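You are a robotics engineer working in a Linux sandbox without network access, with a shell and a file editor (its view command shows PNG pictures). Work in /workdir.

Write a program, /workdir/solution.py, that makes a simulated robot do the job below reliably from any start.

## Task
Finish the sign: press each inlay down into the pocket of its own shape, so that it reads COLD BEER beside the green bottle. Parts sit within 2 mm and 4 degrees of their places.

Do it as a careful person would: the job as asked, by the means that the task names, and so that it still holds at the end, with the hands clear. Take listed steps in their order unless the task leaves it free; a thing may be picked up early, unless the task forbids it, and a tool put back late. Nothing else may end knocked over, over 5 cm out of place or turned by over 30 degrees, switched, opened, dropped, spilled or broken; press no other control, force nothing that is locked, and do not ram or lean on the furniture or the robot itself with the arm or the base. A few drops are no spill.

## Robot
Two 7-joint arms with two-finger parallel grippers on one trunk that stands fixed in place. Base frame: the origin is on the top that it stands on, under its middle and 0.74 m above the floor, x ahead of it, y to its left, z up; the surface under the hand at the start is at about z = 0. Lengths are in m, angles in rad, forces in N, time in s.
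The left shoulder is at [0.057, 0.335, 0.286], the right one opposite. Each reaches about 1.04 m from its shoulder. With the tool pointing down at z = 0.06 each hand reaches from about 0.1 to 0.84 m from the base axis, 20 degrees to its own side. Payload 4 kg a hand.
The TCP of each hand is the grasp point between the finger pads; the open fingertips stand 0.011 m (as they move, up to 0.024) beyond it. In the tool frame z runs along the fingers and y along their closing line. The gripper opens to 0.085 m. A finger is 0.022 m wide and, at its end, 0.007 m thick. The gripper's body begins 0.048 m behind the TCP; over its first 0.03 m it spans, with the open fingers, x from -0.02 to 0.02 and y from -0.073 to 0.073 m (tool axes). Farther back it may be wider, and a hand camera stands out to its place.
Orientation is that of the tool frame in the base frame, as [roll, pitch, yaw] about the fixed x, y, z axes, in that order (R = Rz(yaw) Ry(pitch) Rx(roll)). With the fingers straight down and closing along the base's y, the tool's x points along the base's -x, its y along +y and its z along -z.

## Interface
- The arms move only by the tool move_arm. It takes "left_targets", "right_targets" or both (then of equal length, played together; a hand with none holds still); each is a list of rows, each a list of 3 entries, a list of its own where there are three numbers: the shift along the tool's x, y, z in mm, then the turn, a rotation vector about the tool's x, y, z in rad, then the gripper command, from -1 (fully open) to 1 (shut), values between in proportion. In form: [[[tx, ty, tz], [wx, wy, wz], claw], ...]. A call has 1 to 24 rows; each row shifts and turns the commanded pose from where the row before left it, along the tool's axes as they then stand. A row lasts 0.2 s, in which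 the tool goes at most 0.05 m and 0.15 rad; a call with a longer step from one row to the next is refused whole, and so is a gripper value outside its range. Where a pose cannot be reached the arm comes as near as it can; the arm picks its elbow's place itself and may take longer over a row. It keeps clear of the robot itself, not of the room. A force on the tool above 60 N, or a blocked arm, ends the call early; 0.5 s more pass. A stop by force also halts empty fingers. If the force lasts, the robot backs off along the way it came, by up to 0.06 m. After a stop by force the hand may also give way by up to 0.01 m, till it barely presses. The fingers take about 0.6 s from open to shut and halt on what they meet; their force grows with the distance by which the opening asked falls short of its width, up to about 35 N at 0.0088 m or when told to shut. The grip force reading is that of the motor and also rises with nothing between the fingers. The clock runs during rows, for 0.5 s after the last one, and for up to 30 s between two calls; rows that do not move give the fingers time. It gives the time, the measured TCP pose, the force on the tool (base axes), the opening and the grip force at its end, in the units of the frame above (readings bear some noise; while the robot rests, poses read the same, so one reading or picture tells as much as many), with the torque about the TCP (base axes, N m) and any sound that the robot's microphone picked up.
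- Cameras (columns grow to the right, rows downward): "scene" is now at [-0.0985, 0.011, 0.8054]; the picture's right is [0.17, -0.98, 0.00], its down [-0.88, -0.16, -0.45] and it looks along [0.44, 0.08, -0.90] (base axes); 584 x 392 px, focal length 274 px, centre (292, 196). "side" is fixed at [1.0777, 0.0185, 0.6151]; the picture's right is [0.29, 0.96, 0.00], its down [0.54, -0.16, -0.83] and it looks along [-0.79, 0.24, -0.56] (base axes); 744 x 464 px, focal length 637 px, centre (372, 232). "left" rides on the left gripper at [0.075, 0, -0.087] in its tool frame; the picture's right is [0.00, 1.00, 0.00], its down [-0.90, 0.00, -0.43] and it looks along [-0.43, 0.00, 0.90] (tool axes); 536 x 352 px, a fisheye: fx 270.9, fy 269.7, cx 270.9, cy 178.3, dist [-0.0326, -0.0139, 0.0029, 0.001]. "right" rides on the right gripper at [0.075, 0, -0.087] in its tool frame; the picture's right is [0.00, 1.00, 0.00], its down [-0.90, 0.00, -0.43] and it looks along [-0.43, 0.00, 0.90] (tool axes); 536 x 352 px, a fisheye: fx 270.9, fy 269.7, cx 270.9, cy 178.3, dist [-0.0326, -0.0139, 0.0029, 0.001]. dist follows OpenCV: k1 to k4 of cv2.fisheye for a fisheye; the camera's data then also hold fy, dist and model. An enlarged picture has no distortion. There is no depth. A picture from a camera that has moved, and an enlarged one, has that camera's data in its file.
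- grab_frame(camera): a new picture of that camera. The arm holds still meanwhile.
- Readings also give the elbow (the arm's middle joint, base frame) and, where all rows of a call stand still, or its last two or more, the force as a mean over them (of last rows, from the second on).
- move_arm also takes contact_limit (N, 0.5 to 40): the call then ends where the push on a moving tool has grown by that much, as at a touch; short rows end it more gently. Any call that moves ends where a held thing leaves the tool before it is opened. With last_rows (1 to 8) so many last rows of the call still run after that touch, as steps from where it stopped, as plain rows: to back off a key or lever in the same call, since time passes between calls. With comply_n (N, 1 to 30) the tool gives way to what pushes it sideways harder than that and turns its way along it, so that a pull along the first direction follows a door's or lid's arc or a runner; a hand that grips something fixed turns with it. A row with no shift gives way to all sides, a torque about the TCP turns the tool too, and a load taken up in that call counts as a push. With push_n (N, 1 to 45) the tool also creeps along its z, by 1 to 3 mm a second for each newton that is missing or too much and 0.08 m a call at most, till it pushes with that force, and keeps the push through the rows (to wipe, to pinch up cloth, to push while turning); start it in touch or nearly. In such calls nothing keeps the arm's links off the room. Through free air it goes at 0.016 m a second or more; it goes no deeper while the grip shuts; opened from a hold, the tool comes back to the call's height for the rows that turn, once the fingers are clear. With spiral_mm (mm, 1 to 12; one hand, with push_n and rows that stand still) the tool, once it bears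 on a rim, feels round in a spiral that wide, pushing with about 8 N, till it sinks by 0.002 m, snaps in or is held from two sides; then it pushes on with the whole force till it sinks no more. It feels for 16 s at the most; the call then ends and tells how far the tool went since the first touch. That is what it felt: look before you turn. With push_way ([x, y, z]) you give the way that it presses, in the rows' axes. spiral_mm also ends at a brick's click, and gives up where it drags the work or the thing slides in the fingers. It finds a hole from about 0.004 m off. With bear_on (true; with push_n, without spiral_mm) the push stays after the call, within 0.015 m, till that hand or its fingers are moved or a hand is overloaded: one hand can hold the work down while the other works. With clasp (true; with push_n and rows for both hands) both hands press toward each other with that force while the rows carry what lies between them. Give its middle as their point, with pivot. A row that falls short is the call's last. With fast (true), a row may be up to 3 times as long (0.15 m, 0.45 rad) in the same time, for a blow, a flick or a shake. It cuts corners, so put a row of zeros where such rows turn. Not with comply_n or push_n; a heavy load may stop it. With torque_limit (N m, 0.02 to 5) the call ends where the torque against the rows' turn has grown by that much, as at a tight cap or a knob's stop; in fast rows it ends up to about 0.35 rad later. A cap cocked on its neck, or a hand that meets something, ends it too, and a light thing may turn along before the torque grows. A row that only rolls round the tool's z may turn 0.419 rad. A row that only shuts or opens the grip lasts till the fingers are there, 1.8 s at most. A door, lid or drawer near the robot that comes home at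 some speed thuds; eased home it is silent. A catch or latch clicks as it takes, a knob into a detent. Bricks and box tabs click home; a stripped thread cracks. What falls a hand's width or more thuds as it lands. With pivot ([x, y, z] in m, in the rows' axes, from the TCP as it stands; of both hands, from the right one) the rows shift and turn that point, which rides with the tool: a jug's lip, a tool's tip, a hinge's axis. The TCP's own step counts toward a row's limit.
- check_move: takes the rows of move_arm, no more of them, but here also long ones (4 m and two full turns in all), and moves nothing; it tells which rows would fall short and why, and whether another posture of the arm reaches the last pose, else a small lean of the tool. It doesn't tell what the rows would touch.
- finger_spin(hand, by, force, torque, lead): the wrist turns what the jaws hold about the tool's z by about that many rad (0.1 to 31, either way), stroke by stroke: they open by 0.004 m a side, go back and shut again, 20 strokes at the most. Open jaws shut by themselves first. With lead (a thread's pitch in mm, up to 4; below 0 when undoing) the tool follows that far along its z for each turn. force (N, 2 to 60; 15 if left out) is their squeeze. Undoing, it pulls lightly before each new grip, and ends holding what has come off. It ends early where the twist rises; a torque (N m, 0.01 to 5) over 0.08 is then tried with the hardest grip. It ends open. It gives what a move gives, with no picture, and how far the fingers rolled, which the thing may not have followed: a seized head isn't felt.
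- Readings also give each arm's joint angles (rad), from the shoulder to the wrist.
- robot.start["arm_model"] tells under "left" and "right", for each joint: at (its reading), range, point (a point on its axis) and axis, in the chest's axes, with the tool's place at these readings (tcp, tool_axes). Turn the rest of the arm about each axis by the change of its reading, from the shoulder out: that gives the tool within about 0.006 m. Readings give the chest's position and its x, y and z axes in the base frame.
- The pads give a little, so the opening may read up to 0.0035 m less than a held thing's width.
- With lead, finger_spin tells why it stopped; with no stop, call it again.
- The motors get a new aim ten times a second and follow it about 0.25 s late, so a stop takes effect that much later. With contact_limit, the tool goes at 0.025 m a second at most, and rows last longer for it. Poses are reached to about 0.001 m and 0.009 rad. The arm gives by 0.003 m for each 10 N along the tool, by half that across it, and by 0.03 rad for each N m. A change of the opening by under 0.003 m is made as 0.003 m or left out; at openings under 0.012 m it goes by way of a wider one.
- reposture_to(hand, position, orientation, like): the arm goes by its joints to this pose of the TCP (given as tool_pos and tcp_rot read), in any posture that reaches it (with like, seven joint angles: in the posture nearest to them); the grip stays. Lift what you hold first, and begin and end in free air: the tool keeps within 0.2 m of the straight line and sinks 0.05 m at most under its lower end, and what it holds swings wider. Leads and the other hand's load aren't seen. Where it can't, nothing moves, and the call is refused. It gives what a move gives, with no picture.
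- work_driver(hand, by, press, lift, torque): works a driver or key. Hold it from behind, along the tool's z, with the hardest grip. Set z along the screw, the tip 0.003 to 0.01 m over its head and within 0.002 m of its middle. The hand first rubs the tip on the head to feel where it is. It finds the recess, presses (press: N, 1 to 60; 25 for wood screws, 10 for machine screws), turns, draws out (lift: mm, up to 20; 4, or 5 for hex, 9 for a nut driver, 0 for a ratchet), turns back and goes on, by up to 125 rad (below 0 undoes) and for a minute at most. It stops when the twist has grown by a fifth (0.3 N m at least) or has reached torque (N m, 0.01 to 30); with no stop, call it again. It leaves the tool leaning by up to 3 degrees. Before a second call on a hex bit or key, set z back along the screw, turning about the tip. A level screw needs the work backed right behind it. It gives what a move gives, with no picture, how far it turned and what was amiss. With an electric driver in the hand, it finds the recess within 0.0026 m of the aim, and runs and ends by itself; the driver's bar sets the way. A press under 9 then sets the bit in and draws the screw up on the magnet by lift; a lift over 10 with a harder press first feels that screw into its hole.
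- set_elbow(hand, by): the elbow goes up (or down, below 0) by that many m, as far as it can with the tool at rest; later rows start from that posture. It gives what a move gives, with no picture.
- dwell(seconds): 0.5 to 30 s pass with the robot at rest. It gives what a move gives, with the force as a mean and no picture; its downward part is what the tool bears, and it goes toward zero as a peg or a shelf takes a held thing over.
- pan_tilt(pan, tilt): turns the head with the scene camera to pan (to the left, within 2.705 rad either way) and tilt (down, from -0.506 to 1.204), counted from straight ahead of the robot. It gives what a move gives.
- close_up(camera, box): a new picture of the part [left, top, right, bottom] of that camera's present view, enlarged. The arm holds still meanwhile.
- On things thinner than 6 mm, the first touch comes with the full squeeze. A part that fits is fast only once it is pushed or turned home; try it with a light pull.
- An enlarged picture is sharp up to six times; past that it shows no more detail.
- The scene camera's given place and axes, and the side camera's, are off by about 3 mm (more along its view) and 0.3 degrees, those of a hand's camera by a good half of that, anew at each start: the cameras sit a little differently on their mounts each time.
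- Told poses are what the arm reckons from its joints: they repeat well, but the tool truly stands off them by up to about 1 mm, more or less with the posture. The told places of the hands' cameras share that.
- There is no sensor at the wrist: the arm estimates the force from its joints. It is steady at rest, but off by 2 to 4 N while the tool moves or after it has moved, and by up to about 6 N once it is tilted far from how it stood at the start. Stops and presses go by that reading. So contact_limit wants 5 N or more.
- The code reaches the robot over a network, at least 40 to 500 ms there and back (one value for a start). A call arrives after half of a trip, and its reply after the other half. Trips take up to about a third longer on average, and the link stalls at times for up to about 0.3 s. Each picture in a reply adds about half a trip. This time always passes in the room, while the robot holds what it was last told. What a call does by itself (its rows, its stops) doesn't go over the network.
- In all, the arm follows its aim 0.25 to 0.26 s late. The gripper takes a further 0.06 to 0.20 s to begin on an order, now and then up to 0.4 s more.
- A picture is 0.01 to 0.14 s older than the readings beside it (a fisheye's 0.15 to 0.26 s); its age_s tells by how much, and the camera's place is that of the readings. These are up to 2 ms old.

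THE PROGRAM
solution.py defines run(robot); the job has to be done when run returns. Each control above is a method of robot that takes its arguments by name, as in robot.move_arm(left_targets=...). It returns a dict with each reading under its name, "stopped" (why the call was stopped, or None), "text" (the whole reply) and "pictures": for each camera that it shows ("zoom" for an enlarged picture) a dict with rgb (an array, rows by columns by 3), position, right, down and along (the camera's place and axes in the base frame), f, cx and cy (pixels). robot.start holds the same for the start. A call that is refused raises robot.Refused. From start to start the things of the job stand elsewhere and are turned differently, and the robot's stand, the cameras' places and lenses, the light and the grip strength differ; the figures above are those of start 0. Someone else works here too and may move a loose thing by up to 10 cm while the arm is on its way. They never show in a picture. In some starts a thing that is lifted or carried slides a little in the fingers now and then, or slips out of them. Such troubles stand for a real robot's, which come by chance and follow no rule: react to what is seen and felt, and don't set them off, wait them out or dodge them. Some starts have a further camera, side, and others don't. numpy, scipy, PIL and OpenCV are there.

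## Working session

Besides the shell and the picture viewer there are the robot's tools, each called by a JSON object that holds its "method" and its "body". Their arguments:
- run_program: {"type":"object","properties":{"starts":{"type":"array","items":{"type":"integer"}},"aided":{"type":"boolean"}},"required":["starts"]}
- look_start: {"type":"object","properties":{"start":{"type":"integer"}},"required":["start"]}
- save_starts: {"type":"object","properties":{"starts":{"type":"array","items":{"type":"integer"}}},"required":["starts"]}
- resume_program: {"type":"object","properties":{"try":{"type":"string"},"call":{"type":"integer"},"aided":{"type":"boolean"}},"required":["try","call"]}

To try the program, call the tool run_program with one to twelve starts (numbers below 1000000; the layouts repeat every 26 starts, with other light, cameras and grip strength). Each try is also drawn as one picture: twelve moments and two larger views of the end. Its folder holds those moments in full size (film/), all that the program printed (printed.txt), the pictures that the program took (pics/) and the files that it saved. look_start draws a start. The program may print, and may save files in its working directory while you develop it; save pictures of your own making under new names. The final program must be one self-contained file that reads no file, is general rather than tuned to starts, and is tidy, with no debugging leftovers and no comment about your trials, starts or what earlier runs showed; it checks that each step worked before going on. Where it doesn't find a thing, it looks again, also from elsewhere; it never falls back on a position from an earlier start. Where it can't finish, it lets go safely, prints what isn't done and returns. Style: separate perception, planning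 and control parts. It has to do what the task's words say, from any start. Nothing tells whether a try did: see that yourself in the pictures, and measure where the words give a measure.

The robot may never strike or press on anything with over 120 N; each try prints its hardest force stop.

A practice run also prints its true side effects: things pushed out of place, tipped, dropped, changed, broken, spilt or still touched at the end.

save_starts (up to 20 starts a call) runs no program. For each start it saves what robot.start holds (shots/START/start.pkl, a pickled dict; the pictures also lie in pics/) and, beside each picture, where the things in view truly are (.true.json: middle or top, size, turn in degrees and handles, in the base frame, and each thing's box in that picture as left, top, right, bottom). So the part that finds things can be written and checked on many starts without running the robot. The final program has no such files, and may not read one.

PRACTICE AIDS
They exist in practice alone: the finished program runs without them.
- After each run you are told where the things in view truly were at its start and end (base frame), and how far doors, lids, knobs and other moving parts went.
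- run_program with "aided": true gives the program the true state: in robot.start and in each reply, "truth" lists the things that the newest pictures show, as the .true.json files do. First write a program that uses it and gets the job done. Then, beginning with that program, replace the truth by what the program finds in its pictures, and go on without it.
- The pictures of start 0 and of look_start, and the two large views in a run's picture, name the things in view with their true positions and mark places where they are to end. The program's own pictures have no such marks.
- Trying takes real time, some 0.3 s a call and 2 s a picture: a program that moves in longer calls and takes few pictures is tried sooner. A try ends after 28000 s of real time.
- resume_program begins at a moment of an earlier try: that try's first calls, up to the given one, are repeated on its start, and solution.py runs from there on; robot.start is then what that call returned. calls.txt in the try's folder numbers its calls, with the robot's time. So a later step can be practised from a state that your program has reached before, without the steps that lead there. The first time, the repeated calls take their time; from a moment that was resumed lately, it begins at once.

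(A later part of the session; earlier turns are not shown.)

```bash
cd /workdir; sed -n '471,$p' dev/main.py; cat dev/tail.py
```

```text
            fit = fit_edges(picture, shape.edges, shape.tint, other, spread, 4 * MM)
            best = fit if fit.support > best.support + 0.05 else best
    return best.pose if best.support > 0.6 else None


def measure_loose(picture, inlay):
    """The full pose of an inlay that may lie on something or lean against it."""
    guess = inlay.pose
    leans = [frame(turn=(0.25 * np.cos(way), 0.25 * np.sin(way), 0)) for way in np.arange(6) * np.pi / 3]
    others = [picture.at_height(guess, guess[2, 3] + dz) @ lean
              for lean, dz in product([np.eye(4)] + leans, (9 * MM, -9 * MM))]
    pose = fit_inlay(picture, inlay.shape, guess, [5 * MM, 5 * MM, 10 * MM, 0.1, 0.1, 0.1], others)
    return level(pose) if pose is not None and tilt_of(pose) < 0.05 else pose


def measure_held(picture, shape, expected):
    """The pose of the inlay in the tool frame; between the pads it can slide and swing."""
    slides = [frame((x * MM, 0, z * MM), (0, swing, 0)) @ expected
              for x, z, swing in product((0, -6, 6), (0, 5), (0, -0.2, 0.2))]
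    spread = [3 * MM, 3 * MM, 3 * MM, 0.03, 0.03, 0.03]
    pose = fit_inlay(picture, shape, picture.tool @ expected, spread, [picture.tool @ slide for slide in slides[1:]])
    return None if pose is None else inv(picture.tool) @ pose


def measure_pocket(picture, shape, guess, blockers):
    spread = [2 * MM, 2 * MM, MM, 0.003, 0.003, 0.005]
    fit = fit_edges(picture, shape.pocket_edges, POCKET_TINT, guess, spread, 3 * MM, blockers)
    return fit.pose if fit.support > 0.6 else None


def resting(view, inlay, world):
    """An inlay that was seen from afar, put at the height of what lies under it."""
    for shape, pose in world.seated() + [Part(BOARD, world.board)]:
        on_top = view.at_height(level(inlay.pose), pose[2, 3] + THICKNESS)
        if shape.distance(apply(inv(pose) @ on_top, [[0, 0, 0]]))[0] < 0:
            return Part(inlay.shape, on_top)
    return Part(inlay.shape, view.at_height(level(inlay.pose), THICKNESS))


def is_at(shape, pose, place, distance, angle):
    twins = (pose, pose @ flat(yaw=np.pi)) if shape.name == "O" else (pose,)
    return any(near(twin, place, distance, angle) for twin in twins)


# ======================================== Planning ========================================

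GRIP_DEPTH = 9.5 * MM
LOOK_HEIGHT = 55 * MM
CARRY_TOP = 62 * MM

Grasp = namedtuple("Grasp", "tool width cost key")
Plan = namedtuple("Plan", "hand inlay pocket grasp")


class Reach:
    """An arm's workspace, in polar coordinates of its wrist about its shoulder.

    The winding is the hand's yaw counted from the arm's azimuth. The last joint lets it run
    from -2 pi to 0, so a route that keeps within that never has to unwind.
    """
    NEAREST, FARTHEST = 0.247, 0.730

    def __init__(self, shoulder):
        self.shoulder = np.asarray(shoulder)

    def polar(self, tool):
        x, y, _ = (tool @ WRIST)[:3, 3] - self.shoulder
        azimuth, yaw = np.arctan2(y, x), yaw_of(tool @ FINGERS_DOWN)
        lean = twist(flat(yaw=-yaw) @ tool @ FINGERS_DOWN)[3:5]
        return np.r_[np.hypot(x, y), azimuth, tool[2, 3], (yaw - azimuth) % (2 * np.pi) - 2 * np.pi, lean]

    def tool(self, radius, azimuth, z, winding, lean_x=0.0, lean_y=0.0):
        wrist = flat(*self.shoulder, azimuth) @ flat(radius, yaw=winding) @ frame(turn=(lean_x, lean_y, 0))
        tool = wrist @ FINGERS_DOWN @ inv(WRIST)
        return raised(tool, z - tool[2, 3])

    def above(self, place, z, winding):
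        """The upright tool pose at that height that comes nearest to being over the place."""
        x, y = place[:2] - self.shoulder[:2]
        return self.tool(np.clip(np.hypot(x, y), 0.28, 0.64), np.arctan2(y, x), z, winding)

    def route(self, start, goal, count):
        return [self.tool(*point) for point in np.linspace(self.polar(start), self.polar(goal), count + 1)[1:]]

    def strain(self, tool):
        """0 well within the workspace, 1 at its limits and infinite beyond them."""
        wrist = (tool @ WRIST)[:3, 3] - self.shoulder
        winding = (yaw_of(tool @ FINGERS_DOWN) - np.arctan2(wrist[1], wrist[0])) % (2 * np.pi)
        margin = min((norm(wrist) - self.NEAREST) / 0.04, (self.FARTHEST - norm(wrist)) / 0.04,
                     (np.pi - abs(winding - np.pi) - 0.2) / 0.4)
        return max(0.0, 1 - margin) if margin > 0 else np.inf


def grasps(shape):
    """Tool poses in the inlay's frame; the hand may lean in the plane of its pads."""
    for rank, (x, y, axis, width) in enumerate(HOLDS[shape.name]):
        for flip, lean in product((0, np.pi), (0, -0.15, 0.15, -0.3, 0.3, -0.45, 0.45)):
            depth = GRIP_DEPTH - PAD_HALF_WIDTH * abs(np.sin(lean))
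            tips = flat(*(np.array([x, y]) * MM - shape.half), -depth, flip + (np.pi / 2 if axis == "x" else 0))
            tool = tips @ FINGERS_DOWN @ frame(turn=(0, lean, 0)) @ flat(z=-fingertip(width * MM))
            yield Grasp(tool, width * MM, 1.5 * rank + 8 * abs(lean), (shape.name, rank, flip))


GRASPS = {shape: list(grasps(shape)) for shape in SHAPES.values()}


def look_pose(inlay_pose, grasp):
    return inlay_pose @ raised(grasp.tool, LOOK_HEIGHT)


def finger_room(inlay, grasp, world):
    """How far each finger may stand off the inlay's side without meeting anything else."""
    tool = inlay.pose @ grasp.tool
    others = [part for part in world.loose if norm(part.pose[:3, 3] - inlay.pose[:3, 3]) > 20 * MM] + world.fixed()
    outward = np.arange(0, 20) * MM
    x, y, side = np.meshgrid(np.linspace(-1, 1, 5) * (PAD_HALF_WIDTH + MM), outward + grasp.width / 2, (-1, 1))
    tips = apply(tool, np.stack([x, y * side, np.full(x.shape, fingertip(grasp.width))], axis=-1))
    blocked = tips[..., 2] < MM
    for shape, pose in others:
        if norm(pose[:2, 3] - tool[:2, 3]) < norm(shape.half) + 60 * MM:
            local = apply(inv(pose), tips)
            blocked |= (shape.distance(local) < 0) & (local[..., 2] < 1.5 * MM)
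    return min(outward[blocked.any(axis=(1, 2))], default=outward[-1]) - FINGER_THICKNESS


def opening(inlay, grasp, world):
    return grasp.width + 2 * np.clip(finger_room(inlay, grasp, world) / 2, 1.5 * MM, 7 * MM)


def stations(plan, world):
    """The tool poses that a plan passes: over the inlay, at it, over the pocket and in it."""
    inlay, seat, tool = plan.inlay.pose, world.seat(plan.pocket), plan.grasp.tool
    return [look_pose(inlay, plan.grasp), inlay @ tool, look_pose(seat, plan.grasp), seat @ tool]


def rank_plans(world, reaches, active, failures):
    """All ways to bring a loose inlay to its pocket, the easiest first; what lies on top goes first."""
    ranked = []
    for inlay, pocket in product(world.loose, world.open_pockets()):
        if POCKETS[pocket].shape is not inlay.shape:
            continue
        for grasp in GRASPS[inlay.shape]:
            room = finger_room(inlay, grasp, world)
            if room < MM:
                continue
            base = grasp.cost + max(0.0, 9 - room / MM) ** 2 / 8 - 20 * (inlay.pose[2, 3] > THICKNESS + 4 * MM)
            for hand, reach in reaches.items():
                plan = Plan(hand, inlay, pocket, grasp)
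                strain = max(reach.strain(tool) for tool in stations(plan, world))
                if strain <= 1:
                    cost = base + 2 * strain + (hand != active) + 4 * failures[hand, grasp.key]
                    ranked.append((cost, plan))
    return [plan for _, plan in sorted(ranked, key=lambda entry: entry[0])]


def viewing_pose(view_from, reach, held, pocket, blockers):
    """A tool pose beside the pocket from which the camera sees the most of it past the held inlay."""
    over = raised(pocket, CARRY_TOP - THICKNESS) @ inv(held.pose)
    rim = apply(pocket, with_z(held.shape.rim_points[::3], -POCKET_FLOOR / 2))

    def merit(tool):
        seen = view_from(tool).sees(rim, blockers + [Part(held.shape, tool @ held.pose)], 2 * MM)
        return seen.mean() - 5 * norm(tool[:2, 3] - over[:2, 3]) - 0.1 * reach.strain(tool)

    shifts = product((35 * MM, 42 * MM, 50 * MM, 60 * MM), np.arange(12) * np.pi / 6 + yaw_of(pocket))
    return max((flat(size * np.cos(way), size * np.sin(way)) @ over for size, way in shifts), key=merit)


# ======================================== Control ========================================

PARK_AZIMUTH = {"left": 1.3, "right": -0.15}


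class Head:
    def __init__(self, robot):
        self.robot = robot
        self.correction = np.eye(4)
        self.frame = None

    def turn(self, pan, tilt):
        self.robot.pan_tilt(pan=pan, tilt=tilt)
        self.frame = self.robot.grab_frame(camera="scene")["pictures"]["scene"]
        return Picture(self.frame, self.correction)

    def look(self, points):
        box = View(self.frame, camera_pose(self.frame) @ self.correction).box_round(points)
        return Picture(self.robot.close_up(camera="scene", box=box)["pictures"]["zoom"], self.correction)


class Arm:
    """One arm with its gripper and camera. Each move starts from the measured pose, so errors don't add up."""
    ROW_SHIFT, ROW_TURN, MOST_ROWS = 40 * MM, 0.14, 24

    def __init__(self, robot, hand):
        self.robot, self.hand = robot, hand
        self.lens = robot.start["pictures"][hand]
        first, second = robot.start["arm_model"][hand]["point"][:2]
        self.reach = Reach(np.add(robot.start["chest position"], [*first[:2], second[2]]))
        self.correction = np.eye(4)
        self.claw = -1.0
        self.parked = False
        self.read(robot.start)

    def read(self, reply):
        self.pose = frame(reply[self.hand + "_tool_pos"])
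        self.pose[:3, :3] = Rotation.from_euler("xyz", reply[self.hand + "_tcp_rot"]).as_matrix()
        self.gap = reply[self.hand + "_finger_gap"]
        self.stopped = reply["stopped"]

    def row(self, start, end):
        step = twist(inv(start) @ end)
        return [(step[:3] / MM).tolist(), step[3:].tolist(), self.claw]

    def rows(self, poses, stride):
        rows = []
        for start, end in zip([self.pose] + poses, poses):
            shift, turn = end[:3, 3] - start[:3, 3], twist(inv(start) @ end)[3:]
            count = int(np.ceil(max(norm(shift) / stride, norm(turn) / self.ROW_TURN, 1)))
            between = [flat(*shift * share) @ start @ frame(turn=turn * share) for share in np.linspace(0, 1, count + 1)]
            rows += [self.row(a, b) for a, b in zip(between, between[1:])]
        return rows

    def play(self, rows, rest=0, **options):
        rows = rows + [[[0, 0, 0], [0, 0, 0], self.claw]] * rest
        self.parked = False
        for first in range(0, len(rows), self.MOST_ROWS):
            targets = {self.hand + "_targets": rows[first:first + self.MOST_ROWS]}
            self.read(self.robot.move_arm(**targets, **options))
            if self.stopped:
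                break

    def move(self, *poses, rest=0, stride=ROW_SHIFT, **options):
        """Moves through free air along straight lines."""
        self.play(self.rows(list(poses), stride), rest, **options)
        if self.stopped or not near(self.pose, poses[-1], 6 * MM, 0.06):
            raise Setback(f"the {self.hand} arm did not arrive ({self.stopped or 'it fell short'})")

    def travel(self, goal, rest=0):
        """Swings round the shoulder to the goal."""
        fine = [self.pose] + self.reach.route(self.pose, goal, 8)
        steps = np.array([twist(inv(a) @ b) for a, b in zip(fine, fine[1:])])
        size = max(norm(steps[:, :3], axis=1).max() / self.ROW_SHIFT, norm(steps[:, 3:], axis=1).max() / self.ROW_TURN)
        self.move(*self.reach.route(self.pose, goal, int(8.2 * size) + 1), rest=rest)

    def shift(self, height, rest=0):
        """Shifts the commanded pose up or down; against something firm the arm gives like a spring."""
        self.play(self.rows([raised(self.pose, height)], 4 * MM), rest)

    def can_follow(self, look, grip, over, seat):
        poses = self.reach.route(self.pose, look, 7) + [grip, look] + self.reach.route(look, over, 7) + [seat]
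        rows = [self.row(start, end) for start, end in zip([self.pose] + poses, poses)]
        return "short" not in self.robot.check_move(**{self.hand + "_targets": rows})["text"]

    def set_gap(self, gap):
        """Takes effect with the next rows."""
        self.claw = float(np.clip(1 - 2 * gap / FULL_GAP, -1, 1))

    def grip(self, gap):
        self.set_gap(gap)
        self.play([], rest=2)

    def park(self):
        if not self.parked:
            winding = np.clip(self.reach.polar(self.pose)[3], -5.5, -0.8)
            self.travel(self.reach.tool(0.38, PARK_AZIMUTH[self.hand], 0.25, winding))
            self.read(self.robot.set_elbow(hand=self.hand, by=0.2))
            self.parked = True

    def view_from(self, tool):
        return View(self.lens, tool @ CAMERA_MOUNT @ self.correction, tool, self.gap)

    def look(self, points):
        reply = self.robot.close_up(camera=self.hand, box=self.view_from(self.pose).box_round(points))
        return Picture(reply["pictures"]["zoom"], self.correction, self.pose, self.gap)


class Transfer:
    """Takes one inlay from where it lies into its pocket."""
    HOVER = 2 * MM
    PRESS = 16 * MM

    def __init__(self, arm, plan, world):
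        self.arm, self.world = arm, world
        self.inlay, self.index, self.grasp = plan.inlay, plan.pocket, plan.grasp
        self.shape = plan.inlay.shape
        self.pocket = world.pocket(plan.pocket)
        self.held = None

    def approach(self):
        """Looks at the inlay from close by; False if it lies so differently that it needs a new plan."""
        expected = self.inlay.pose
        self.arm.set_gap(opening(self.inlay, self.grasp, self.world))
        self.arm.travel(look_pose(expected, self.grasp), rest=3)
        picture = self.arm.look(apply(expected, self.shape.box(15 * MM)))
        self.world.forget(expected)
        for inlay in find_inlays(picture, expected, norm(self.shape.half) + 15 * MM, 1.5 * MM):
            pose = measure_loose(picture, inlay)
            if pose is not None and norm(pose[:2, 3] - expected[:2, 3]) < 30 * MM:
                if is_at(inlay.shape, pose, expected, 30 * MM, 1.0) and not near(pose, expected, 30 * MM, 1.0):
                    pose = pose @ flat(yaw=np.pi)
                self.inlay = Part(inlay.shape, pose)
                self.world.note(self.inlay)
                return inlay.shape is self.shape and near(pose, expected, 10 * MM, 0.1)
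        raise Setback(f"the {self.shape.name} is not where it was seen")

    def pick(self):
        arm, grip = self.arm, self.inlay.pose @ self.grasp.tool
        arm.set_gap(opening(self.inlay, self.grasp, self.world))
        arm.move(self.inlay.pose @ raised(self.grasp.tool, 16 * MM), rest=1)
        arm.move(grip, contact_limit=10)
        if not near(arm.pose, grip, 2.5 * MM, 0.03):
            raise Setback(f"the fingers did not get down beside the {self.shape.name}")
        arm.grip(0)
        self.world.forget(self.inlay.pose)
        self.held = inv(self.grasp.tool)
        self.check_grip()
        lowest = apply(self.inlay.pose, self.shape.box())[:, 2].min()
        arm.move(raised(arm.pose, max(CARRY_TOP - THICKNESS - lowest, 20 * MM)), stride=15 * MM)

    def holding(self):
        return self.held is not None and abs(self.arm.gap - self.grasp.width) < 4 * MM

    def check_grip(self):
        if not self.holding():
            raise Setback(f"the {self.shape.name} is not in the fingers")

    def look_at_held(self, also=np.empty((0, 3))):
        self.check_grip()
        picture = self.arm.look(np.vstack([apply(self.arm.pose @ self.held, self.shape.box(6 * MM)), also]))
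        held = measure_held(picture, self.shape, self.held)
        if held is None:
            raise Setback(f"the {self.shape.name} can't be made out in the fingers")
        self.held = held
        return picture

    def tool_for(self, top):
        """The tool pose that puts the inlay square to the pocket, its top that far above the board."""
        return raised(self.pocket, top) @ inv(self.held)

    def top(self):
        return (inv(self.pocket) @ self.arm.pose @ self.held)[2, 3]

    def sight_pocket(self):
        arm, seated = self.arm, self.world.seated()
        arm.travel(viewing_pose(arm.view_from, arm.reach, Part(self.shape, self.held), self.pocket, seated), rest=3)
        picture = self.look_at_held(also=apply(self.pocket, self.shape.box(5 * MM)[:9]))
        pocket = measure_pocket(picture, self.shape, self.pocket, seated + [Part(self.shape, arm.pose @ self.held)])
        if pocket is None:
            raise Setback(f"the pocket for the {self.shape.name} can't be made out")
        self.pocket = pocket

    def line_up(self):
        hover = THICKNESS + self.HOVER
        self.arm.move(self.tool_for(CARRY_TOP - THICKNESS), self.tool_for(hover + 4 * MM), stride=15 * MM, rest=3)
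        self.look_at_held()
        for _ in range(5):
            self.arm.move(self.tool_for(hover), rest=2)
            error = twist(inv(self.pocket) @ self.arm.pose @ self.held)
            if norm(error[:2]) + abs(error[5]) * norm(self.shape.half) < 0.3 * MM:
                break

    def push_in(self):
        """Lowers the inlay, feels for the pocket if it bears on the rim, and presses it home."""
        arm = self.arm
        arm.shift(SEATED_TOP - self.top(), rest=2)
        if self.top() > THICKNESS - 2 * MM and self.holding():
            down = arm.pose[:3, :3].T @ [0, 0, -1]
            arm.play([], rest=4, push_n=12, spiral_mm=2, push_way=down.tolist())
        self.check_grip()
        if self.top() > THICKNESS - 2 * MM:
            return False
        arm.shift(-self.PRESS, rest=3)
        home = self.top() < SEATED_TOP + 1.2 * MM
        arm.shift(self.PRESS, rest=1)
        return home

    def insert(self):
        for _ in range(3):
            self.sight_pocket()
            self.line_up()
            if self.push_in():
                return
            self.arm.shift(10 * MM)
            self.arm.move(self.tool_for(CARRY_TOP - THICKNESS), stride=15 * MM)
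        raise Setback(f"the {self.shape.name} does not go into its pocket")

    def let_go(self):
        self.arm.grip(self.grasp.width + 6 * MM)
        self.held = None
        self.arm.move(raised(self.arm.pose, LOOK_HEIGHT), stride=20 * MM, rest=3)

    def check_seat(self):
        seat = raised(self.pocket, SEATED_TOP)
        picture = self.arm.look(apply(seat, self.shape.box(8 * MM)))
        pose = measure_loose(picture, Part(self.shape, seat))
        if pose is None or not near(pose, seat, 2.5 * MM, 0.05):
            raise Setback(f"the {self.shape.name} does not sit in its pocket")
        self.world.filled.add(self.index)

    def run(self):
        if self.approach():
            self.pick()
            self.insert()
            self.let_go()
            self.check_seat()

    def withdraw(self):
        """After a setback: puts a held inlay back where it came from and lifts the open hand clear."""
        arm = self.arm
        try:
            if self.holding():
                back = self.inlay.pose @ inv(self.held)
                over = raised(back, CARRY_TOP - THICKNESS)
                arm.move(raised(arm.pose, max(0.0, over[2, 3] - arm.pose[2, 3])), stride=15 * MM)
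                arm.travel(over)
                arm.play(arm.rows([back], 10 * MM), contact_limit=7)
        except Setback as setback:
            print(setback)
        if arm.claw == 1:
            arm.grip(arm.gap + 6 * MM)
        arm.play(arm.rows([raised(arm.pose, max(0.0, 0.1 - arm.pose[2, 3]))], 20 * MM))


# ======================================== The job ========================================

HEAD_POSES = [(0.15, 1.15), (-0.5, 1.05), (0.7, 1.05)]
MOST_SETBACKS = 25


class Job:
    def __init__(self, robot):
        self.head = Head(robot)
        self.arms = {hand: Arm(robot, hand) for hand in ("left", "right")}
        self.active = None
        self.world = World()
        self.failures = Counter()

    def use(self, hand):
        """Parks every other arm."""
        for name, arm in self.arms.items():
            if name != hand:
                arm.park()
        self.active = hand
        return self.arms.get(hand)

    def locate_board(self):
        """Finds the board with the head, and calibrates all three cameras on it."""
        self.use(None)
        for pan, tilt in HEAD_POSES:
            overview = self.head.turn(pan, tilt)
            rough = find_board(overview, (0.35, 0, THICKNESS), 0.6, [0.01, 0.01, 1e-4, 1e-4, 1e-4, 0.05])
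            if rough is not None:
                break
        else:
            raise Setback("the board is not in sight")
        for hand in self.arms:
            self.world.board = self.calibrate(self.use(hand), rough)
        self.head.correction = inv(overview.told) @ self.world.board @ inv(rough) @ overview.pose

    def calibrate(self, arm, board):
        sightings = []
        for winding in (-1.6, -4.7, -3.1, -0.8):
            arm.travel(arm.reach.above(board[:3, 3], 0.11, winding), rest=3)
            picture = arm.look(apply(board, BOARD.box(-10 * MM)))
            pose = find_board(picture, board[:3, 3], 0.17, [0.01, 0.01, 0.005, 0.01, 0.01, 0.05])
            if pose is not None:
                sightings.append((picture, pose))
            if len(sightings) == 2:
                board, arm.correction = solve_mount(sightings)
                return board
        raise Setback(f"the {arm.hand} camera does not find the board")

    def take_note(self, picture, centre, half):
        """Notes the loose inlays that a picture shows; gives the pockets that it shows filled."""
        world, filled = self.world, set()
        for inlay in find_inlays(picture, flat(*centre[:2], THICKNESS), half, 2 * MM):
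            sunk = picture.at_height(inlay.pose, THICKNESS + SEATED_TOP)
            seats = {index for index in world.filled
                     if POCKETS[index].shape is inlay.shape and is_at(inlay.shape, sunk, world.seat(index), 4 * MM, 0.1)}
            filled |= seats
            if not seats:
                world.note(resting(picture, inlay, world))
        return filled

    def survey(self):
        """Looks over the whole table with the hands out of the way."""
        self.use(None)
        self.world.loose = []
        centre = self.world.board[:3, 3]
        self.world.filled = self.take_note(self.head.look(square(centre, np.array([0.3, 0.42, 0]))), centre, 0.42)

    def search(self):
        """Looks for missing inlays with the hands' cameras, from all round the board."""
        for x, y in product((0.15, -0.15), (0.2, -0.05, -0.3)):
            if not self.world.missing():
                return
            spot = self.world.board[:3, 3] + (x, y, 0)
            arm = self.use(min(self.arms, key=lambda hand: abs(norm((spot - self.arms[hand].reach.shoulder)[:2]) - 0.45)))
            arm.set_gap(FULL_GAP)
            arm.travel(arm.reach.above(spot, 0.24, -np.pi), rest=3)
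            self.take_note(arm.look(square(spot, 0.2)), spot, 0.2)

    def choose(self):
        reaches = {hand: arm.reach for hand, arm in self.arms.items()}
        for plan in rank_plans(self.world, reaches, self.active, self.failures)[:60]:
            if self.use(plan.hand).can_follow(*stations(plan, self.world)):
                return plan
        return None

    def place(self, plan):
        transfer = Transfer(self.arms[plan.hand], plan, self.world)
        try:
            transfer.run()
        except Setback:
            self.failures[plan.hand, plan.grasp.key] += 1
            transfer.withdraw()
            raise

    def fill_pockets(self):
        """Goes on till a survey shows the sign finished, or till nothing more can be done."""
        self.survey()
        while self.world.open_pockets():
            plan = self.choose()
            if plan is None:
                self.search()
                plan = self.choose()
            if plan is None:
                raise Setback("no inlay for the open pockets is in sight and in reach")
            self.place(plan)
            if not self.world.open_pockets():
                self.survey()

    def run(self):
        for _ in range(MOST_SETBACKS):
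            try:
                if self.world.board is None:
                    self.locate_board()
                self.fill_pockets()
                break
            except Setback as setback:
                print(setback)
        self.use(None)


def run(robot):
    job = Job(robot)
    job.run()
    left = [POCKETS[index].shape.name for index in job.world.open_pockets()]
    print("Not done: " + ", ".join(left) if left else "All inlays are in their pockets.")


# ---- development logging ----
import pickle as _pk, time as _tm
np.set_printoptions(precision=2, suppress=True, linewidth=200)
_LOG = []; _ST = {}
def _keep(tag, picture, *extra):
    _LOG.append((tag, picture.lens, picture.tool, picture.gap, inv(picture.told) @ picture.pose, extra))
def _mm(T): 
    t = twist(T); return np.r_[t[:3] / MM, t[3:] * 1000].round(1)
_fit_inlay = fit_inlay
def fit_inlay(picture, shape, guess, spread, alternatives=()):
    pose = _fit_inlay(picture, shape, guess, spread, alternatives)
    f = fit_edges(picture, shape.edges, shape.tint, guess if pose is None else pose, spread, 0.5 * MM)
    _keep('inlay', picture, shape.name, guess, pose, spread)
    print('   fit', shape.name, None if pose is None else _mm(inv(guess) @ pose), 'sup %.2f' % f.support)
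    return pose
_measure_pocket = measure_pocket
def measure_pocket(picture, shape, guess, blockers):
    pose = _measure_pocket(picture, shape, guess, blockers)
    f = fit_edges(picture, shape.pocket_edges, POCKET_TINT, guess if pose is None else pose, [2 * MM, 2 * MM, MM, 0.003, 0.003, 0.005], 0.5 * MM, blockers)
    _keep('pocket', picture, shape.name, guess, pose, [(s.name, p) for s, p in blockers])
    print('   pocket', shape.name, None if pose is None else _mm(inv(guess) @ pose), 'sup %.2f' % f.support)
    return pose
_find_inlays = find_inlays
def find_inlays(picture, plane, half, cell, *a):
    found = _find_inlays(picture, plane, half, cell, *a)
    _keep('find', picture, plane, half, cell)
    if half > 0.1 or not found: print('   found', [(s.name, *(p[:3, 3] / MM).round().astype(int).tolist(), round(np.degrees(yaw_of(p)))) for s, p in found])
    return found
_solve_mount = solve_mount
def solve_mount(s):
    b, m = _solve_mount(s)
    for p, pose in s: _keep('cal', p, pose)
    print('mount', _mm(m), 'board', _mm(b), [_mm(inv(b) @ p.told @ m @ inv(p.pose) @ pose) for p, pose in s]); return b, m
_read = Arm.read
def _rd(self, reply):
    _read(self, reply); self.reply = reply; _ST['clock'] = reply.get('clock')
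    extra = [l for l in reply['text'].split('\n') if l and not l.startswith(('left_', 'right_', 'chest', 'head', 'clock')) and 'joints allow' not in l]
    if extra: print('   !!', reply.get('clock'), extra)
Arm.read = _rd
def _wrap(cls, name, after):
    f = getattr(cls, name)
    def g(self, *a, **k):
        r = f(self, *a, **k); after(self, r, *a); return r
    setattr(cls, name, g)
def _err(t): return _mm(inv(t.pocket) @ t.arm.pose @ t.held)
_wrap(Job, 'choose', lambda s, p: p and print('PLAN t=%.0f' % _ST['clock'], p.hand, p.grasp.key, 'cost %.1f' % p.grasp.cost, 'at', (p.inlay.pose[:3, 3] / MM).round(), 'room %.1f' % (finger_room(p.inlay, p.grasp, s.world) / MM), 'q', s.arms[p.hand].reply[p.hand + '_joint angles']))
_wrap(Arm, 'can_follow', lambda s, r, *a: r or print('   no route', s.hand))
_wrap(Transfer, 'line_up', lambda s, r: (_ST.update(t=s), print('   lined', _err(s), 'held', _mm(s.held @ s.grasp.tool))))
_wrap(Arm, 'shift', lambda s, r, h: 't' in _ST and _ST['t'].held is not None and print('   shift %.1f' % (h / MM), _err(_ST['t']), 'F', s.reply[s.hand + '_contact_force']))
_run = run
def run(robot):
    t = _tm.process_time()
    try: _run(robot)
    finally:
        _pk.dump(_LOG, open('log.pkl', 'wb')); print('clock', _ST['clock'], 'cpu %.0f' % (_tm.process_time() - t))
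```

```bash
cd /workdir; cp dev/main.py solution.py; cat runs/009_start2/printed.txt | cut -c1-220 | head -120; cat dev/view.py; cat dev/exp1.py
```

```text
   !! 5.1 ['left hand out of reach, approached as far as the arm can: row 1']
   !! 9.9 ['right hand out of reach, approached as far as the arm can: row 1']
mount [-0.6  0.4  2.6  0.1  1.   0.5] board [ 285.4  127.7   18.     0.     0.  1569.8] [array([ 0. , -0. , -0.1, -0.1,  4.3, -0.3]), array([-0. ,  0. ,  0.2, -2.4,  4.5,  0.3])]
   !! 33.8 ['left hand out of reach, approached as far as the arm can: row 1']
mount [ 0.1  2.3 -0.1 -0.7  1.6  0.8] board [ 285.4  130.    18.     0.     0.  1569.1] [array([ 0. ,  0. ,  0. ,  0.6,  3.1, -0.5]), array([-0. , -0. , -0. , -1.1,  2.3,  0.5])]
   !! 54.5 ['right hand out of reach, approached as far as the arm can: row 1']
   found [('bottle', 155, 284, 19, 164), ('E', 505, 55, 18, 11), ('B', 338, 328, 18, 160), ('E', 424, 115, 19, 117), ('D', 428, 32, 19, -168), ('R', 426, -62, 19, -59), ('O', 262, -133, 18, 14), ('C', 444, 190, 18, -107)
   no route right
PLAN t=54 left ('E', 0, 0) cost 0.0 at [505.  55.  18.] room 11.5 q [-1.84, 0.305, -0.696, 1.768, 0.213, 1.143, 1.337]
   fit E [ 0.   0.  -0.  -0.5 -1.8 -0.2] sup 1.00
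   fit E [ -2.1   0.6   0.2  -3.8 -11.6  10.7] sup 0.96
   pocket E [-2.8  0.3  0.5 -0.1  0.5  1. ] sup 1.00
   fit E [ 0.3 -0.2 -0.3 -1.   2.6 -2.5] sup 0.99
   lined [-0.  -0.1 20.2  0.9  6.4  1.6] held [ 1.9  0.5  0.1  4.9 -9.1 -8.1]
   hover [-0.  -0.1 20.2  0.9  6.4  1.6] F [0.8, -0.3, 1.0] None
   !! 83.8 ["stopped in row 7 (left hand): the force on the tool changed by as much as was asked; the commanded pose now lies on the row's line, as far along as the tool got"]
   press 8 [ 0.1 -0.2 11.4  0.9  6.4  1.6] F [2.3, 0.7, 0.6] stopped in row 7 (left hand): the force on the tool changed 
   rest [ 0.1 -0.3 11.4  0.9  6.4  1.6] F [2.5, 0.6, 0.6] None
   pull [ 0.2 -0.3 15.9  0.9  6.4  1.6] F [0.8, -0.4, -1.5] None
   !! 89.4 ["stopped in row 6 (left hand): the force on the tool changed by as much as was asked; the commanded pose now lies on the row's line, as far along as the tool got"]
   press 15 [-0.2 -0.2 11.4 -0.1 -4.5  0.6] F [0.7, 0.7, 1.0] stopped in row 6 (left hand): the force on the tool changed 
   rest [-0.1 -0.5 11.6 -1.1  4.5  0.6] F [0.5, 0.9, 0.0] None
   pull [-0.1 -0.3 15.9 -1.1  6.5  0.6] F [1.5, 0.2, -1.8] None
   !! 95.3 ["stopped in row 8 (left hand): the force on the tool changed by as much as was asked; the commanded pose now lies on the row's line, as far along as the tool got"]
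   press 25 [-0.1 -0.1 11.2 -3.1  4.5  0.7] F [0.9, 0.1, 1.4] stopped in row 8 (left hand): the force on the tool changed 
   rest [-0.1 -0.3 11.3 -1.1  4.5  0.6] F [0.4, 0.1, 0.9] None
   pull [-0.1 -0.3 15.1 -1.1  6.5  0.6] F [0.1, -1.1, -1.2] None
   !! 101.9 ["stopped in row 11 (left hand): the force on the tool changed by as much as was asked; the commanded pose now lies on the row's line, as far along as the tool got"]
   press 35 [-0.5 -0.1  8.8 -3.1  4.5  0.7] F [-0.2, -0.1, 2.9] stopped in row 11 (left hand): the force on the tool changed
   rest [-0.5 -0.3  8.9 -1.1  4.5  0.6] F [-0.3, -0.2, 1.7] None
   pull [ 0.3 -0.  15.7 -1.1  6.5  0.6] F [1.6, -0.1, -1.1] None
   !! 108.0 ["stopped in row 6 (left hand): the force on the tool changed by as much as was asked; the commanded pose now lies on the row's line, as far along as the tool got"]
   again [-0.   0.2  8.8 -3.1  4.5  0.7] F [2.0, -0.4, 2.0] stopped in row 6 (left hand): the force on the tool changed 
   fit E [ 0.3 -0.1 -0.7 -3.6 -1.2 -5.7] sup 0.98
PLAN t=112 left ('E', 0, 0) cost 0.0 at [424. 115.  18.] room 11.5 q [0.223, 0.585, -0.745, 2.07, 0.599, 0.702, 0.223]
   fit E [ 0.   0.  -0.  -0.7 -1.1 -0.3] sup 0.95
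   fit E [ 0.8  0.  -0.5  6.  -5.8 -3.9] sup 0.98
   pocket E [-2.7 -0.  -0.1 -0.6  0.4  1.2] sup 0.88
   fit E [-0.4  0.1  0.5 -1.5  0.9 -1.8] sup 0.99
   lined [ 0.2 -0.7 20.5 -3.5 -8.3  5.7] held [-0.3  0.   0.  -4.4 -4.9  5.7]
   hover [ 0.2 -0.7 20.5 -3.5 -8.3  5.7] F [1.6, 0.0, -0.6] None
   !! 135.2 ["stopped in row 4 (left hand): the force on the tool changed by as much as was asked; the commanded pose now lies on the row's line, as far along as the tool got"]
   press 8 [-0.1 -0.  17.  -3.5 -8.3  5.7] F [-0.2, -1.8, -0.9] stopped in row 4 (left hand): the force on the tool changed 
   rest [-0.1 -0.1 17.  -3.5 -8.3  5.7] F [-0.9, -1.8, -1.1] None
   pull [-0.2 -0.2 15.7 -3.6 -7.3  5.7] F [0.5, -1.7, -0.6] None
   !! 140.1 ["stopped in row 6 (left hand): the force on the tool changed by as much as was asked; the commanded pose now lies on the row's line, as far along as the tool got"]
   press 15 [ 0.2 -0.7 12.2 -3.5 -8.3  5.7] F [-0.3, 0.3, 0.4] stopped in row 6 (left hand): the force on the tool changed 
   rest [ 0.1 -0.7 12.2 -3.5 -8.3  5.7] F [0.2, 0.7, -0.3] None
   pull [-0.1 -0.3 14.9 -3.5 -8.3  5.7] F [2.1, -2.2, -1.6] None
   !! 145.6 ["stopped in row 7 (left hand): the force on the tool changed by as much as was asked; the commanded pose now lies on the row's line, as far along as the tool got"]
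   press 25 [ 0.3 -0.5 11.9 -3.5 -8.3  5.7] F [1.1, 0.1, -0.2] stopped in row 7 (left hand): the force on the tool changed 
   rest [ 0.1 -0.6 11.9 -3.5 -8.3  5.7] F [1.5, 0.2, -0.8] None
   pull [-0.2 -0.5 15.9 -3.5 -8.3  5.7] F [1.6, 0.3, -1.0] None
   !! 152.1 ["stopped in row 11 (left hand): the force on the tool changed by as much as was asked; the commanded pose now lies on the row's line, as far along as the tool got"]
   press 35 [-0.1  0.   9.7 -5.6 -9.3  1.7] F [0.2, -0.6, 2.2] stopped in row 11 (left hand): the force on the tool changed
   rest [-0.1 -0.4  9.8 -7.6 -9.3  1.7] F [0.9, -0.5, 1.2] None
   pull [-0.3 -0.7 15.6 -7.6 -9.3  1.7] F [2.6, -1.0, -1.9] None
   !! 158.0 ["stopped in row 6 (left hand): the force on the tool changed by as much as was asked; the commanded pose now lies on the row's line, as far along as the tool got"]
   again [ 0.1 -0.3  9.6 -3.6 -9.3  1.7] F [0.6, -0.7, 2.0] stopped in row 6 (left hand): the force on the tool changed 
   fit E [ 0.4 -0.6 -0.2 -1.7 -4.   5.9] sup 0.99
PLAN t=161 left ('R', 0, 3.141592653589793) cost 0.0 at [426. -62.  18.] room 11.5 q [0.12, 0.525, -0.733, 2.168, 0.602, 0.653, 0.283]
   fit R [ 0.   0.   0.   0.2 -0.4 -0. ] sup 1.00
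   fit R [-1.8  0.1 -0.6  3.9 -2.5  4.7] sup 1.00
   pocket R [-1.1 -0.2  0.3 -0.1 -0.7 -0.8] sup 0.92
   fit R [-0.3  0.2  0.3 -2.1 -1.1 -6.1] sup 1.00
   lined [-0.2  0.  19.7  0.4 -0.9  4.4] held [-2.1 -0.2  0.3  1.9  3.6  1.4]
   hover [-0.2  0.  19.7  0.4 -0.9  4.4] F [2.5, 0.9, 0.7] None
   !! 188.8 ["stopped in row 7 (left hand): the force on the tool changed by as much as was asked; the commanded pose now lies on the row's line, as far along as the tool got"]
   press 8 [-0.3  0.  12.   0.4  0.1 -2.6] F [0.2, -0.9, 2.0] stopped in row 7 (left hand): the force on the tool changed 
   rest [-0.4 -0.  12.   0.4  0.1 -3.6] F [0.1, -0.6, 1.5] None
   pull [-0.2  0.1 15.8  0.4  0.1 -3.6] F [1.3, 0.6, -1.2] None
   !! 194.3 ["stopped in row 6 (left hand): the force on the tool changed by as much as was asked; the commanded pose now lies on the row's line, as far along as the tool got"]
   press 15 [-0.1 -0.  11.9  0.4  0.1 -3.6] F [0.2, 1.0, 0.2] stopped in row 6 (left hand): the force on the tool changed 
   rest [-0.1 -0.  11.9  0.4  0.1 -3.6] F [0.1, 1.0, -0.1] None
   pull [-0.3  0.3 15.6  0.4  0.1 -3.6] F [1.2, -0.8, -2.0] None
   !! 200.1 ["stopped in row 8 (left hand): the force on the tool changed by as much as was asked; the commanded pose now lies on the row's line, as far along as the tool got"]
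   press 25 [-0.1  0.1 11.8 -1.6  0.1 -3.6] F [0.2, 0.3, 1.3] stopped in row 8 (left hand): the force on the tool changed 
   rest [-0.1  0.1 11.8  0.4  0.1 -3.6] F [0.3, -0.1, 0.7] None
   pull [-0.3  0.2 16.2  0.4  0.1 -3.6] F [-0.9, -0.3, -0.7] None
   !! 206.6 ["stopped in row 11 (left hand): the force on the tool changed by as much as was asked; the commanded pose now lies on the row's line, as far along as the tool got"]
   press 35 [-0.4 -0.   8.6  1.4  0.1 -3.6] F [1.0, 1.8, 2.5] stopped in row 11 (left hand): the force on the tool changed
   rest [-0.4 -0.   8.6  0.4  0.1 -3.6] F [1.5, 1.3, 1.5] None
   pull [-0.4  0.4 15.1  0.4  0.1 -3.6] F [1.3, 0.1, -2.8] None
   !! 212.8 ["stopped in row 6 (left hand): the force on the tool changed by as much as was asked; the commanded pose now lies on the row's line, as far along as the tool got"]
   again [-0.1 -0.   8.8  0.4  0.1 -3.6] F [1.0, -1.7, 1.5] stopped in row 6 (left hand): the force on the tool changed 
   fit R [ 0.2  0.3 -0.4 -1.8  1.7 -2.6] sup 1.00
clock 216.1 cpu 7
import sys,pickle; sys.path.insert(0,'dev')
from main import *
np.set_printoptions(precision=2,suppress=True,linewidth=200)
def load(run): return pickle.load(open(f'runs/{run}/log.pkl','rb'))
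def pic_of(e): return Picture(e[1],e[4],e[2],e[3])
def misses(pic,edges,tint,pose,blockers=(),reach=0.8*MM):
    local,normals=edges(apply(inv(pose),pic.eye)); P=apply(pose,local)
    seen=pic.sees(P,blockers)
    pixel=np.median(apply(inv(pic.pose),P)[:,2])/pic.lens['f']
    found,across,clear=pic.steps(tint,P,normals@pose[:3,:3].T,max(2,np.ceil(reach/pixel)))
    return pic.pixels(P),np.sum((found-pic.pixels(P))*across,axis=1)*pixel,clear,seen,pixel,local,normals
def draw(e,label=''):
    pic=pic_of(e); im=np.zeros((536,536,3),np.uint8); src=e[1]['rgb'][:,:536,::-1]; im[:src.shape[0],:src.shape[1]]=src
    if e[0] in('inlay','pocket'):
        name,guess,pose=e[5][:3]; sh=SHAPES[name]
        T=guess if pose is None else pose
        if e[0]=='inlay': q,m,c,s,px,_,_=misses(pic,sh.edges,sh.tint,T)
        else: q,m,c,s,px,_,_=misses(pic,sh.pocket_edges,POCKET_TINT,T,[Part(SHAPES[n],p) for n,p in e[5][3]])
        for a,mm,cc in zip(q[s],m[s],c[s]):
            col=(255,0,255) if not cc else (0,255,0) if abs(mm)<max(.2*MM,px*.7) else (0,0,255) if mm>0 else (255,128,0)
            cv2.circle(im,tuple(np.int32(a*16)),20,col,-1,cv2.LINE_AA,4)
        label+=' '+name+(' FAIL' if pose is None else '')
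    cv2.putText(im,label+' '+e[0],(5,20),0,0.6,(255,255,255)); return im
def sheet(ims,cols=3,out='m1.png'):
    ims=ims+[np.zeros_like(ims[0])]*(-len(ims)%cols)
    cv2.imwrite(out,np.vstack([np.hstack(ims[i:i+cols]) for i in range(0,len(ims),cols)]))
if __name__=='__main__':
    L=load(sys.argv[1])
    if len(sys.argv)==2: print([(i,e[0],e[5][0] if isinstance(e[5][0],str) else '') for i,e in enumerate(L)])
    else: sheet([draw(L[int(i)],i) for i in sys.argv[2:]])

class Done(Exception): pass
_n=[0]
def push_in(self):
    arm=self.arm
    def show(tag): print('  ',tag,_err(self),'F',arm.reply[arm.hand+'_contact_force'],arm.stopped and arm.stopped[:60])
    show('hover')
    for limit,stride in ((8,2*MM),(15,2*MM),(25,2*MM),(35,2*MM)):
        arm.play(arm.rows([raised(arm.pose,-0.04)],stride),contact_limit=limit); show('press %d'%limit)
        arm.play([],rest=3); show('rest')
        arm.play(arm.rows([raised(arm.pose,(SEATED_TOP+4*MM)-self.top())],1*MM),rest=2); show('pull')
    arm.play(arm.rows([raised(arm.pose,-0.04)],2*MM),contact_limit=10); show('again')
    return True
Transfer.push_in=push_in
_cs=Transfer.check_seat
def check_seat(self):
    _cs(self); _n[0]+=1
    if _n[0]==3: raise Done
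Transfer.check_seat=check_seat
_run2=run
def run(robot):
    try: _run2(robot)
    except Done: pass
```

View /workdir/start0/pics/000_scene.png

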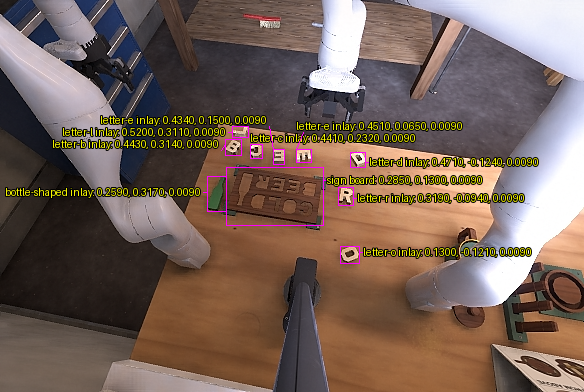

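```bash
cd /workdir; grep -n "check_move" runs/009_start2/calls.txt | head -5 | cut -c1-400; ls runs/009_start2; python3 dev/view.py 008_start1 | cut -c1-2000; cat runs/008_start1/printed.txt | grep -E "fit|pocket" | awk '{print $1,$2,$NF}' | tr '\n' ';'
```

```text
22:22 57.8 s check_move
23:23 58.2 s check_move
52:52 112.4 s check_move
84:84 162.2 s check_move
calls.txt
film
film.png
log.pkl
pics
printed.txt
solution.py
[(0, 'cal', ''), (1, 'cal', ''), (2, 'cal', ''), (3, 'cal', ''), (4, 'find', ''), (5, 'find', ''), (6, 'inlay', 'bottle'), (7, 'inlay', 'bottle'), (8, 'pocket', 'bottle'), (9, 'inlay', 'bottle'), (10, 'inlay', 'bottle'), (11, 'find', ''), (12, 'inlay', 'E'), (13, 'inlay', 'E'), (14, 'pocket', 'E'), (15, 'find', ''), (16, 'find', ''), (17, 'inlay', 'E'), (18, 'inlay', 'E'), (19, 'pocket', 'E'), (20, 'inlay', 'E'), (21, 'inlay', 'E'), (22, 'find', ''), (23, 'inlay', 'E'), (24, 'inlay', 'E'), (25, 'pocket', 'E'), (26, 'inlay', 'E'), (27, 'inlay', 'E'), (28, 'find', ''), (29, 'inlay', 'O'), (30, 'inlay', 'O'), (31, 'pocket', 'O'), (32, 'inlay', 'O'), (33, 'inlay', 'O'), (34, 'find', ''), (35, 'inlay', 'C'), (36, 'inlay', 'C'), (37, 'pocket', 'C'), (38, 'inlay', 'C'), (39, 'inlay', 'C'), (40, 'find', ''), (41, 'inlay', 'R'), (42, 'inlay', 'R'), (43, 'pocket', 'R'), (44, 'inlay', 'R'), (45, 'inlay', 'R'), (46, 'find', ''), (47, 'inlay', 'D'), (48, 'inlay', 'D'), (49, 'pocket', 'D'), (50, 'inlay', 'D'), (51, 'inlay', 'D'), (52, 'find', ''), (53, 'inlay', 'L'), (54, 'inlay', 'L'), (55, 'pocket', 'L'), (56, 'inlay', 'L'), (57, 'inlay', 'L'), (58, 'find', ''), (59, 'find', ''), (60, 'inlay', 'L'), (61, 'find', ''), (62, 'inlay', 'L'), (63, 'inlay', 'L'), (64, 'pocket', 'L'), (65, 'inlay', 'L'), (66, 'inlay', 'L'), (67, 'find', ''), (68, 'inlay', 'B'), (69, 'inlay',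 'B'), (70, 'pocket', 'B'), (71, 'inlay', 'B'), (72, 'inlay', 'B'), (73, 'find', '')]
fit bottle 0.95;fit bottle 0.87;pocket bottle 0.92;fit bottle 0.89;fit bottle 0.94;fit E 0.88;fit E 0.85;pocket E 0.93;fit E 0.98;fit E 0.95;pocket E 1.00;fit E 0.96;fit E 0.98;fit E 0.98;fit E 0.94;pocket E 1.00;fit E 0.94;fit E 0.98;fit O 1.00;fit O 0.98;pocket O 0.87;fit O 0.97;fit O 0.99;fit C 0.97;fit C 0.92;pocket C 0.87;fit C 0.93;fit C 0.95;fit R 1.00;fit R 0.99;pocket R 0.84;fit R 0.99;fit R 1.00;fit D 0.93;fit D 0.96;pocket D 0.82;fit D 0.96;fit D 1.00;fit L 0.79;fit L 0.78;pocket L 0.95;fit L 0.72;fit L 0.99;the L pocket;fit L 1.00;fit L 0.97;fit L 0.77;pocket L 0.79;fit L 0.94;fit L 0.99;fit B 1.00;fit B 1.00;pocket B 0.84;fit B 0.98;fit B 1.00;All inlays pockets.;
```

```bash
cd /workdir; python3 dev/view.py 008_start1 53 54 56 6 7 9
```

```text
(no output)
```

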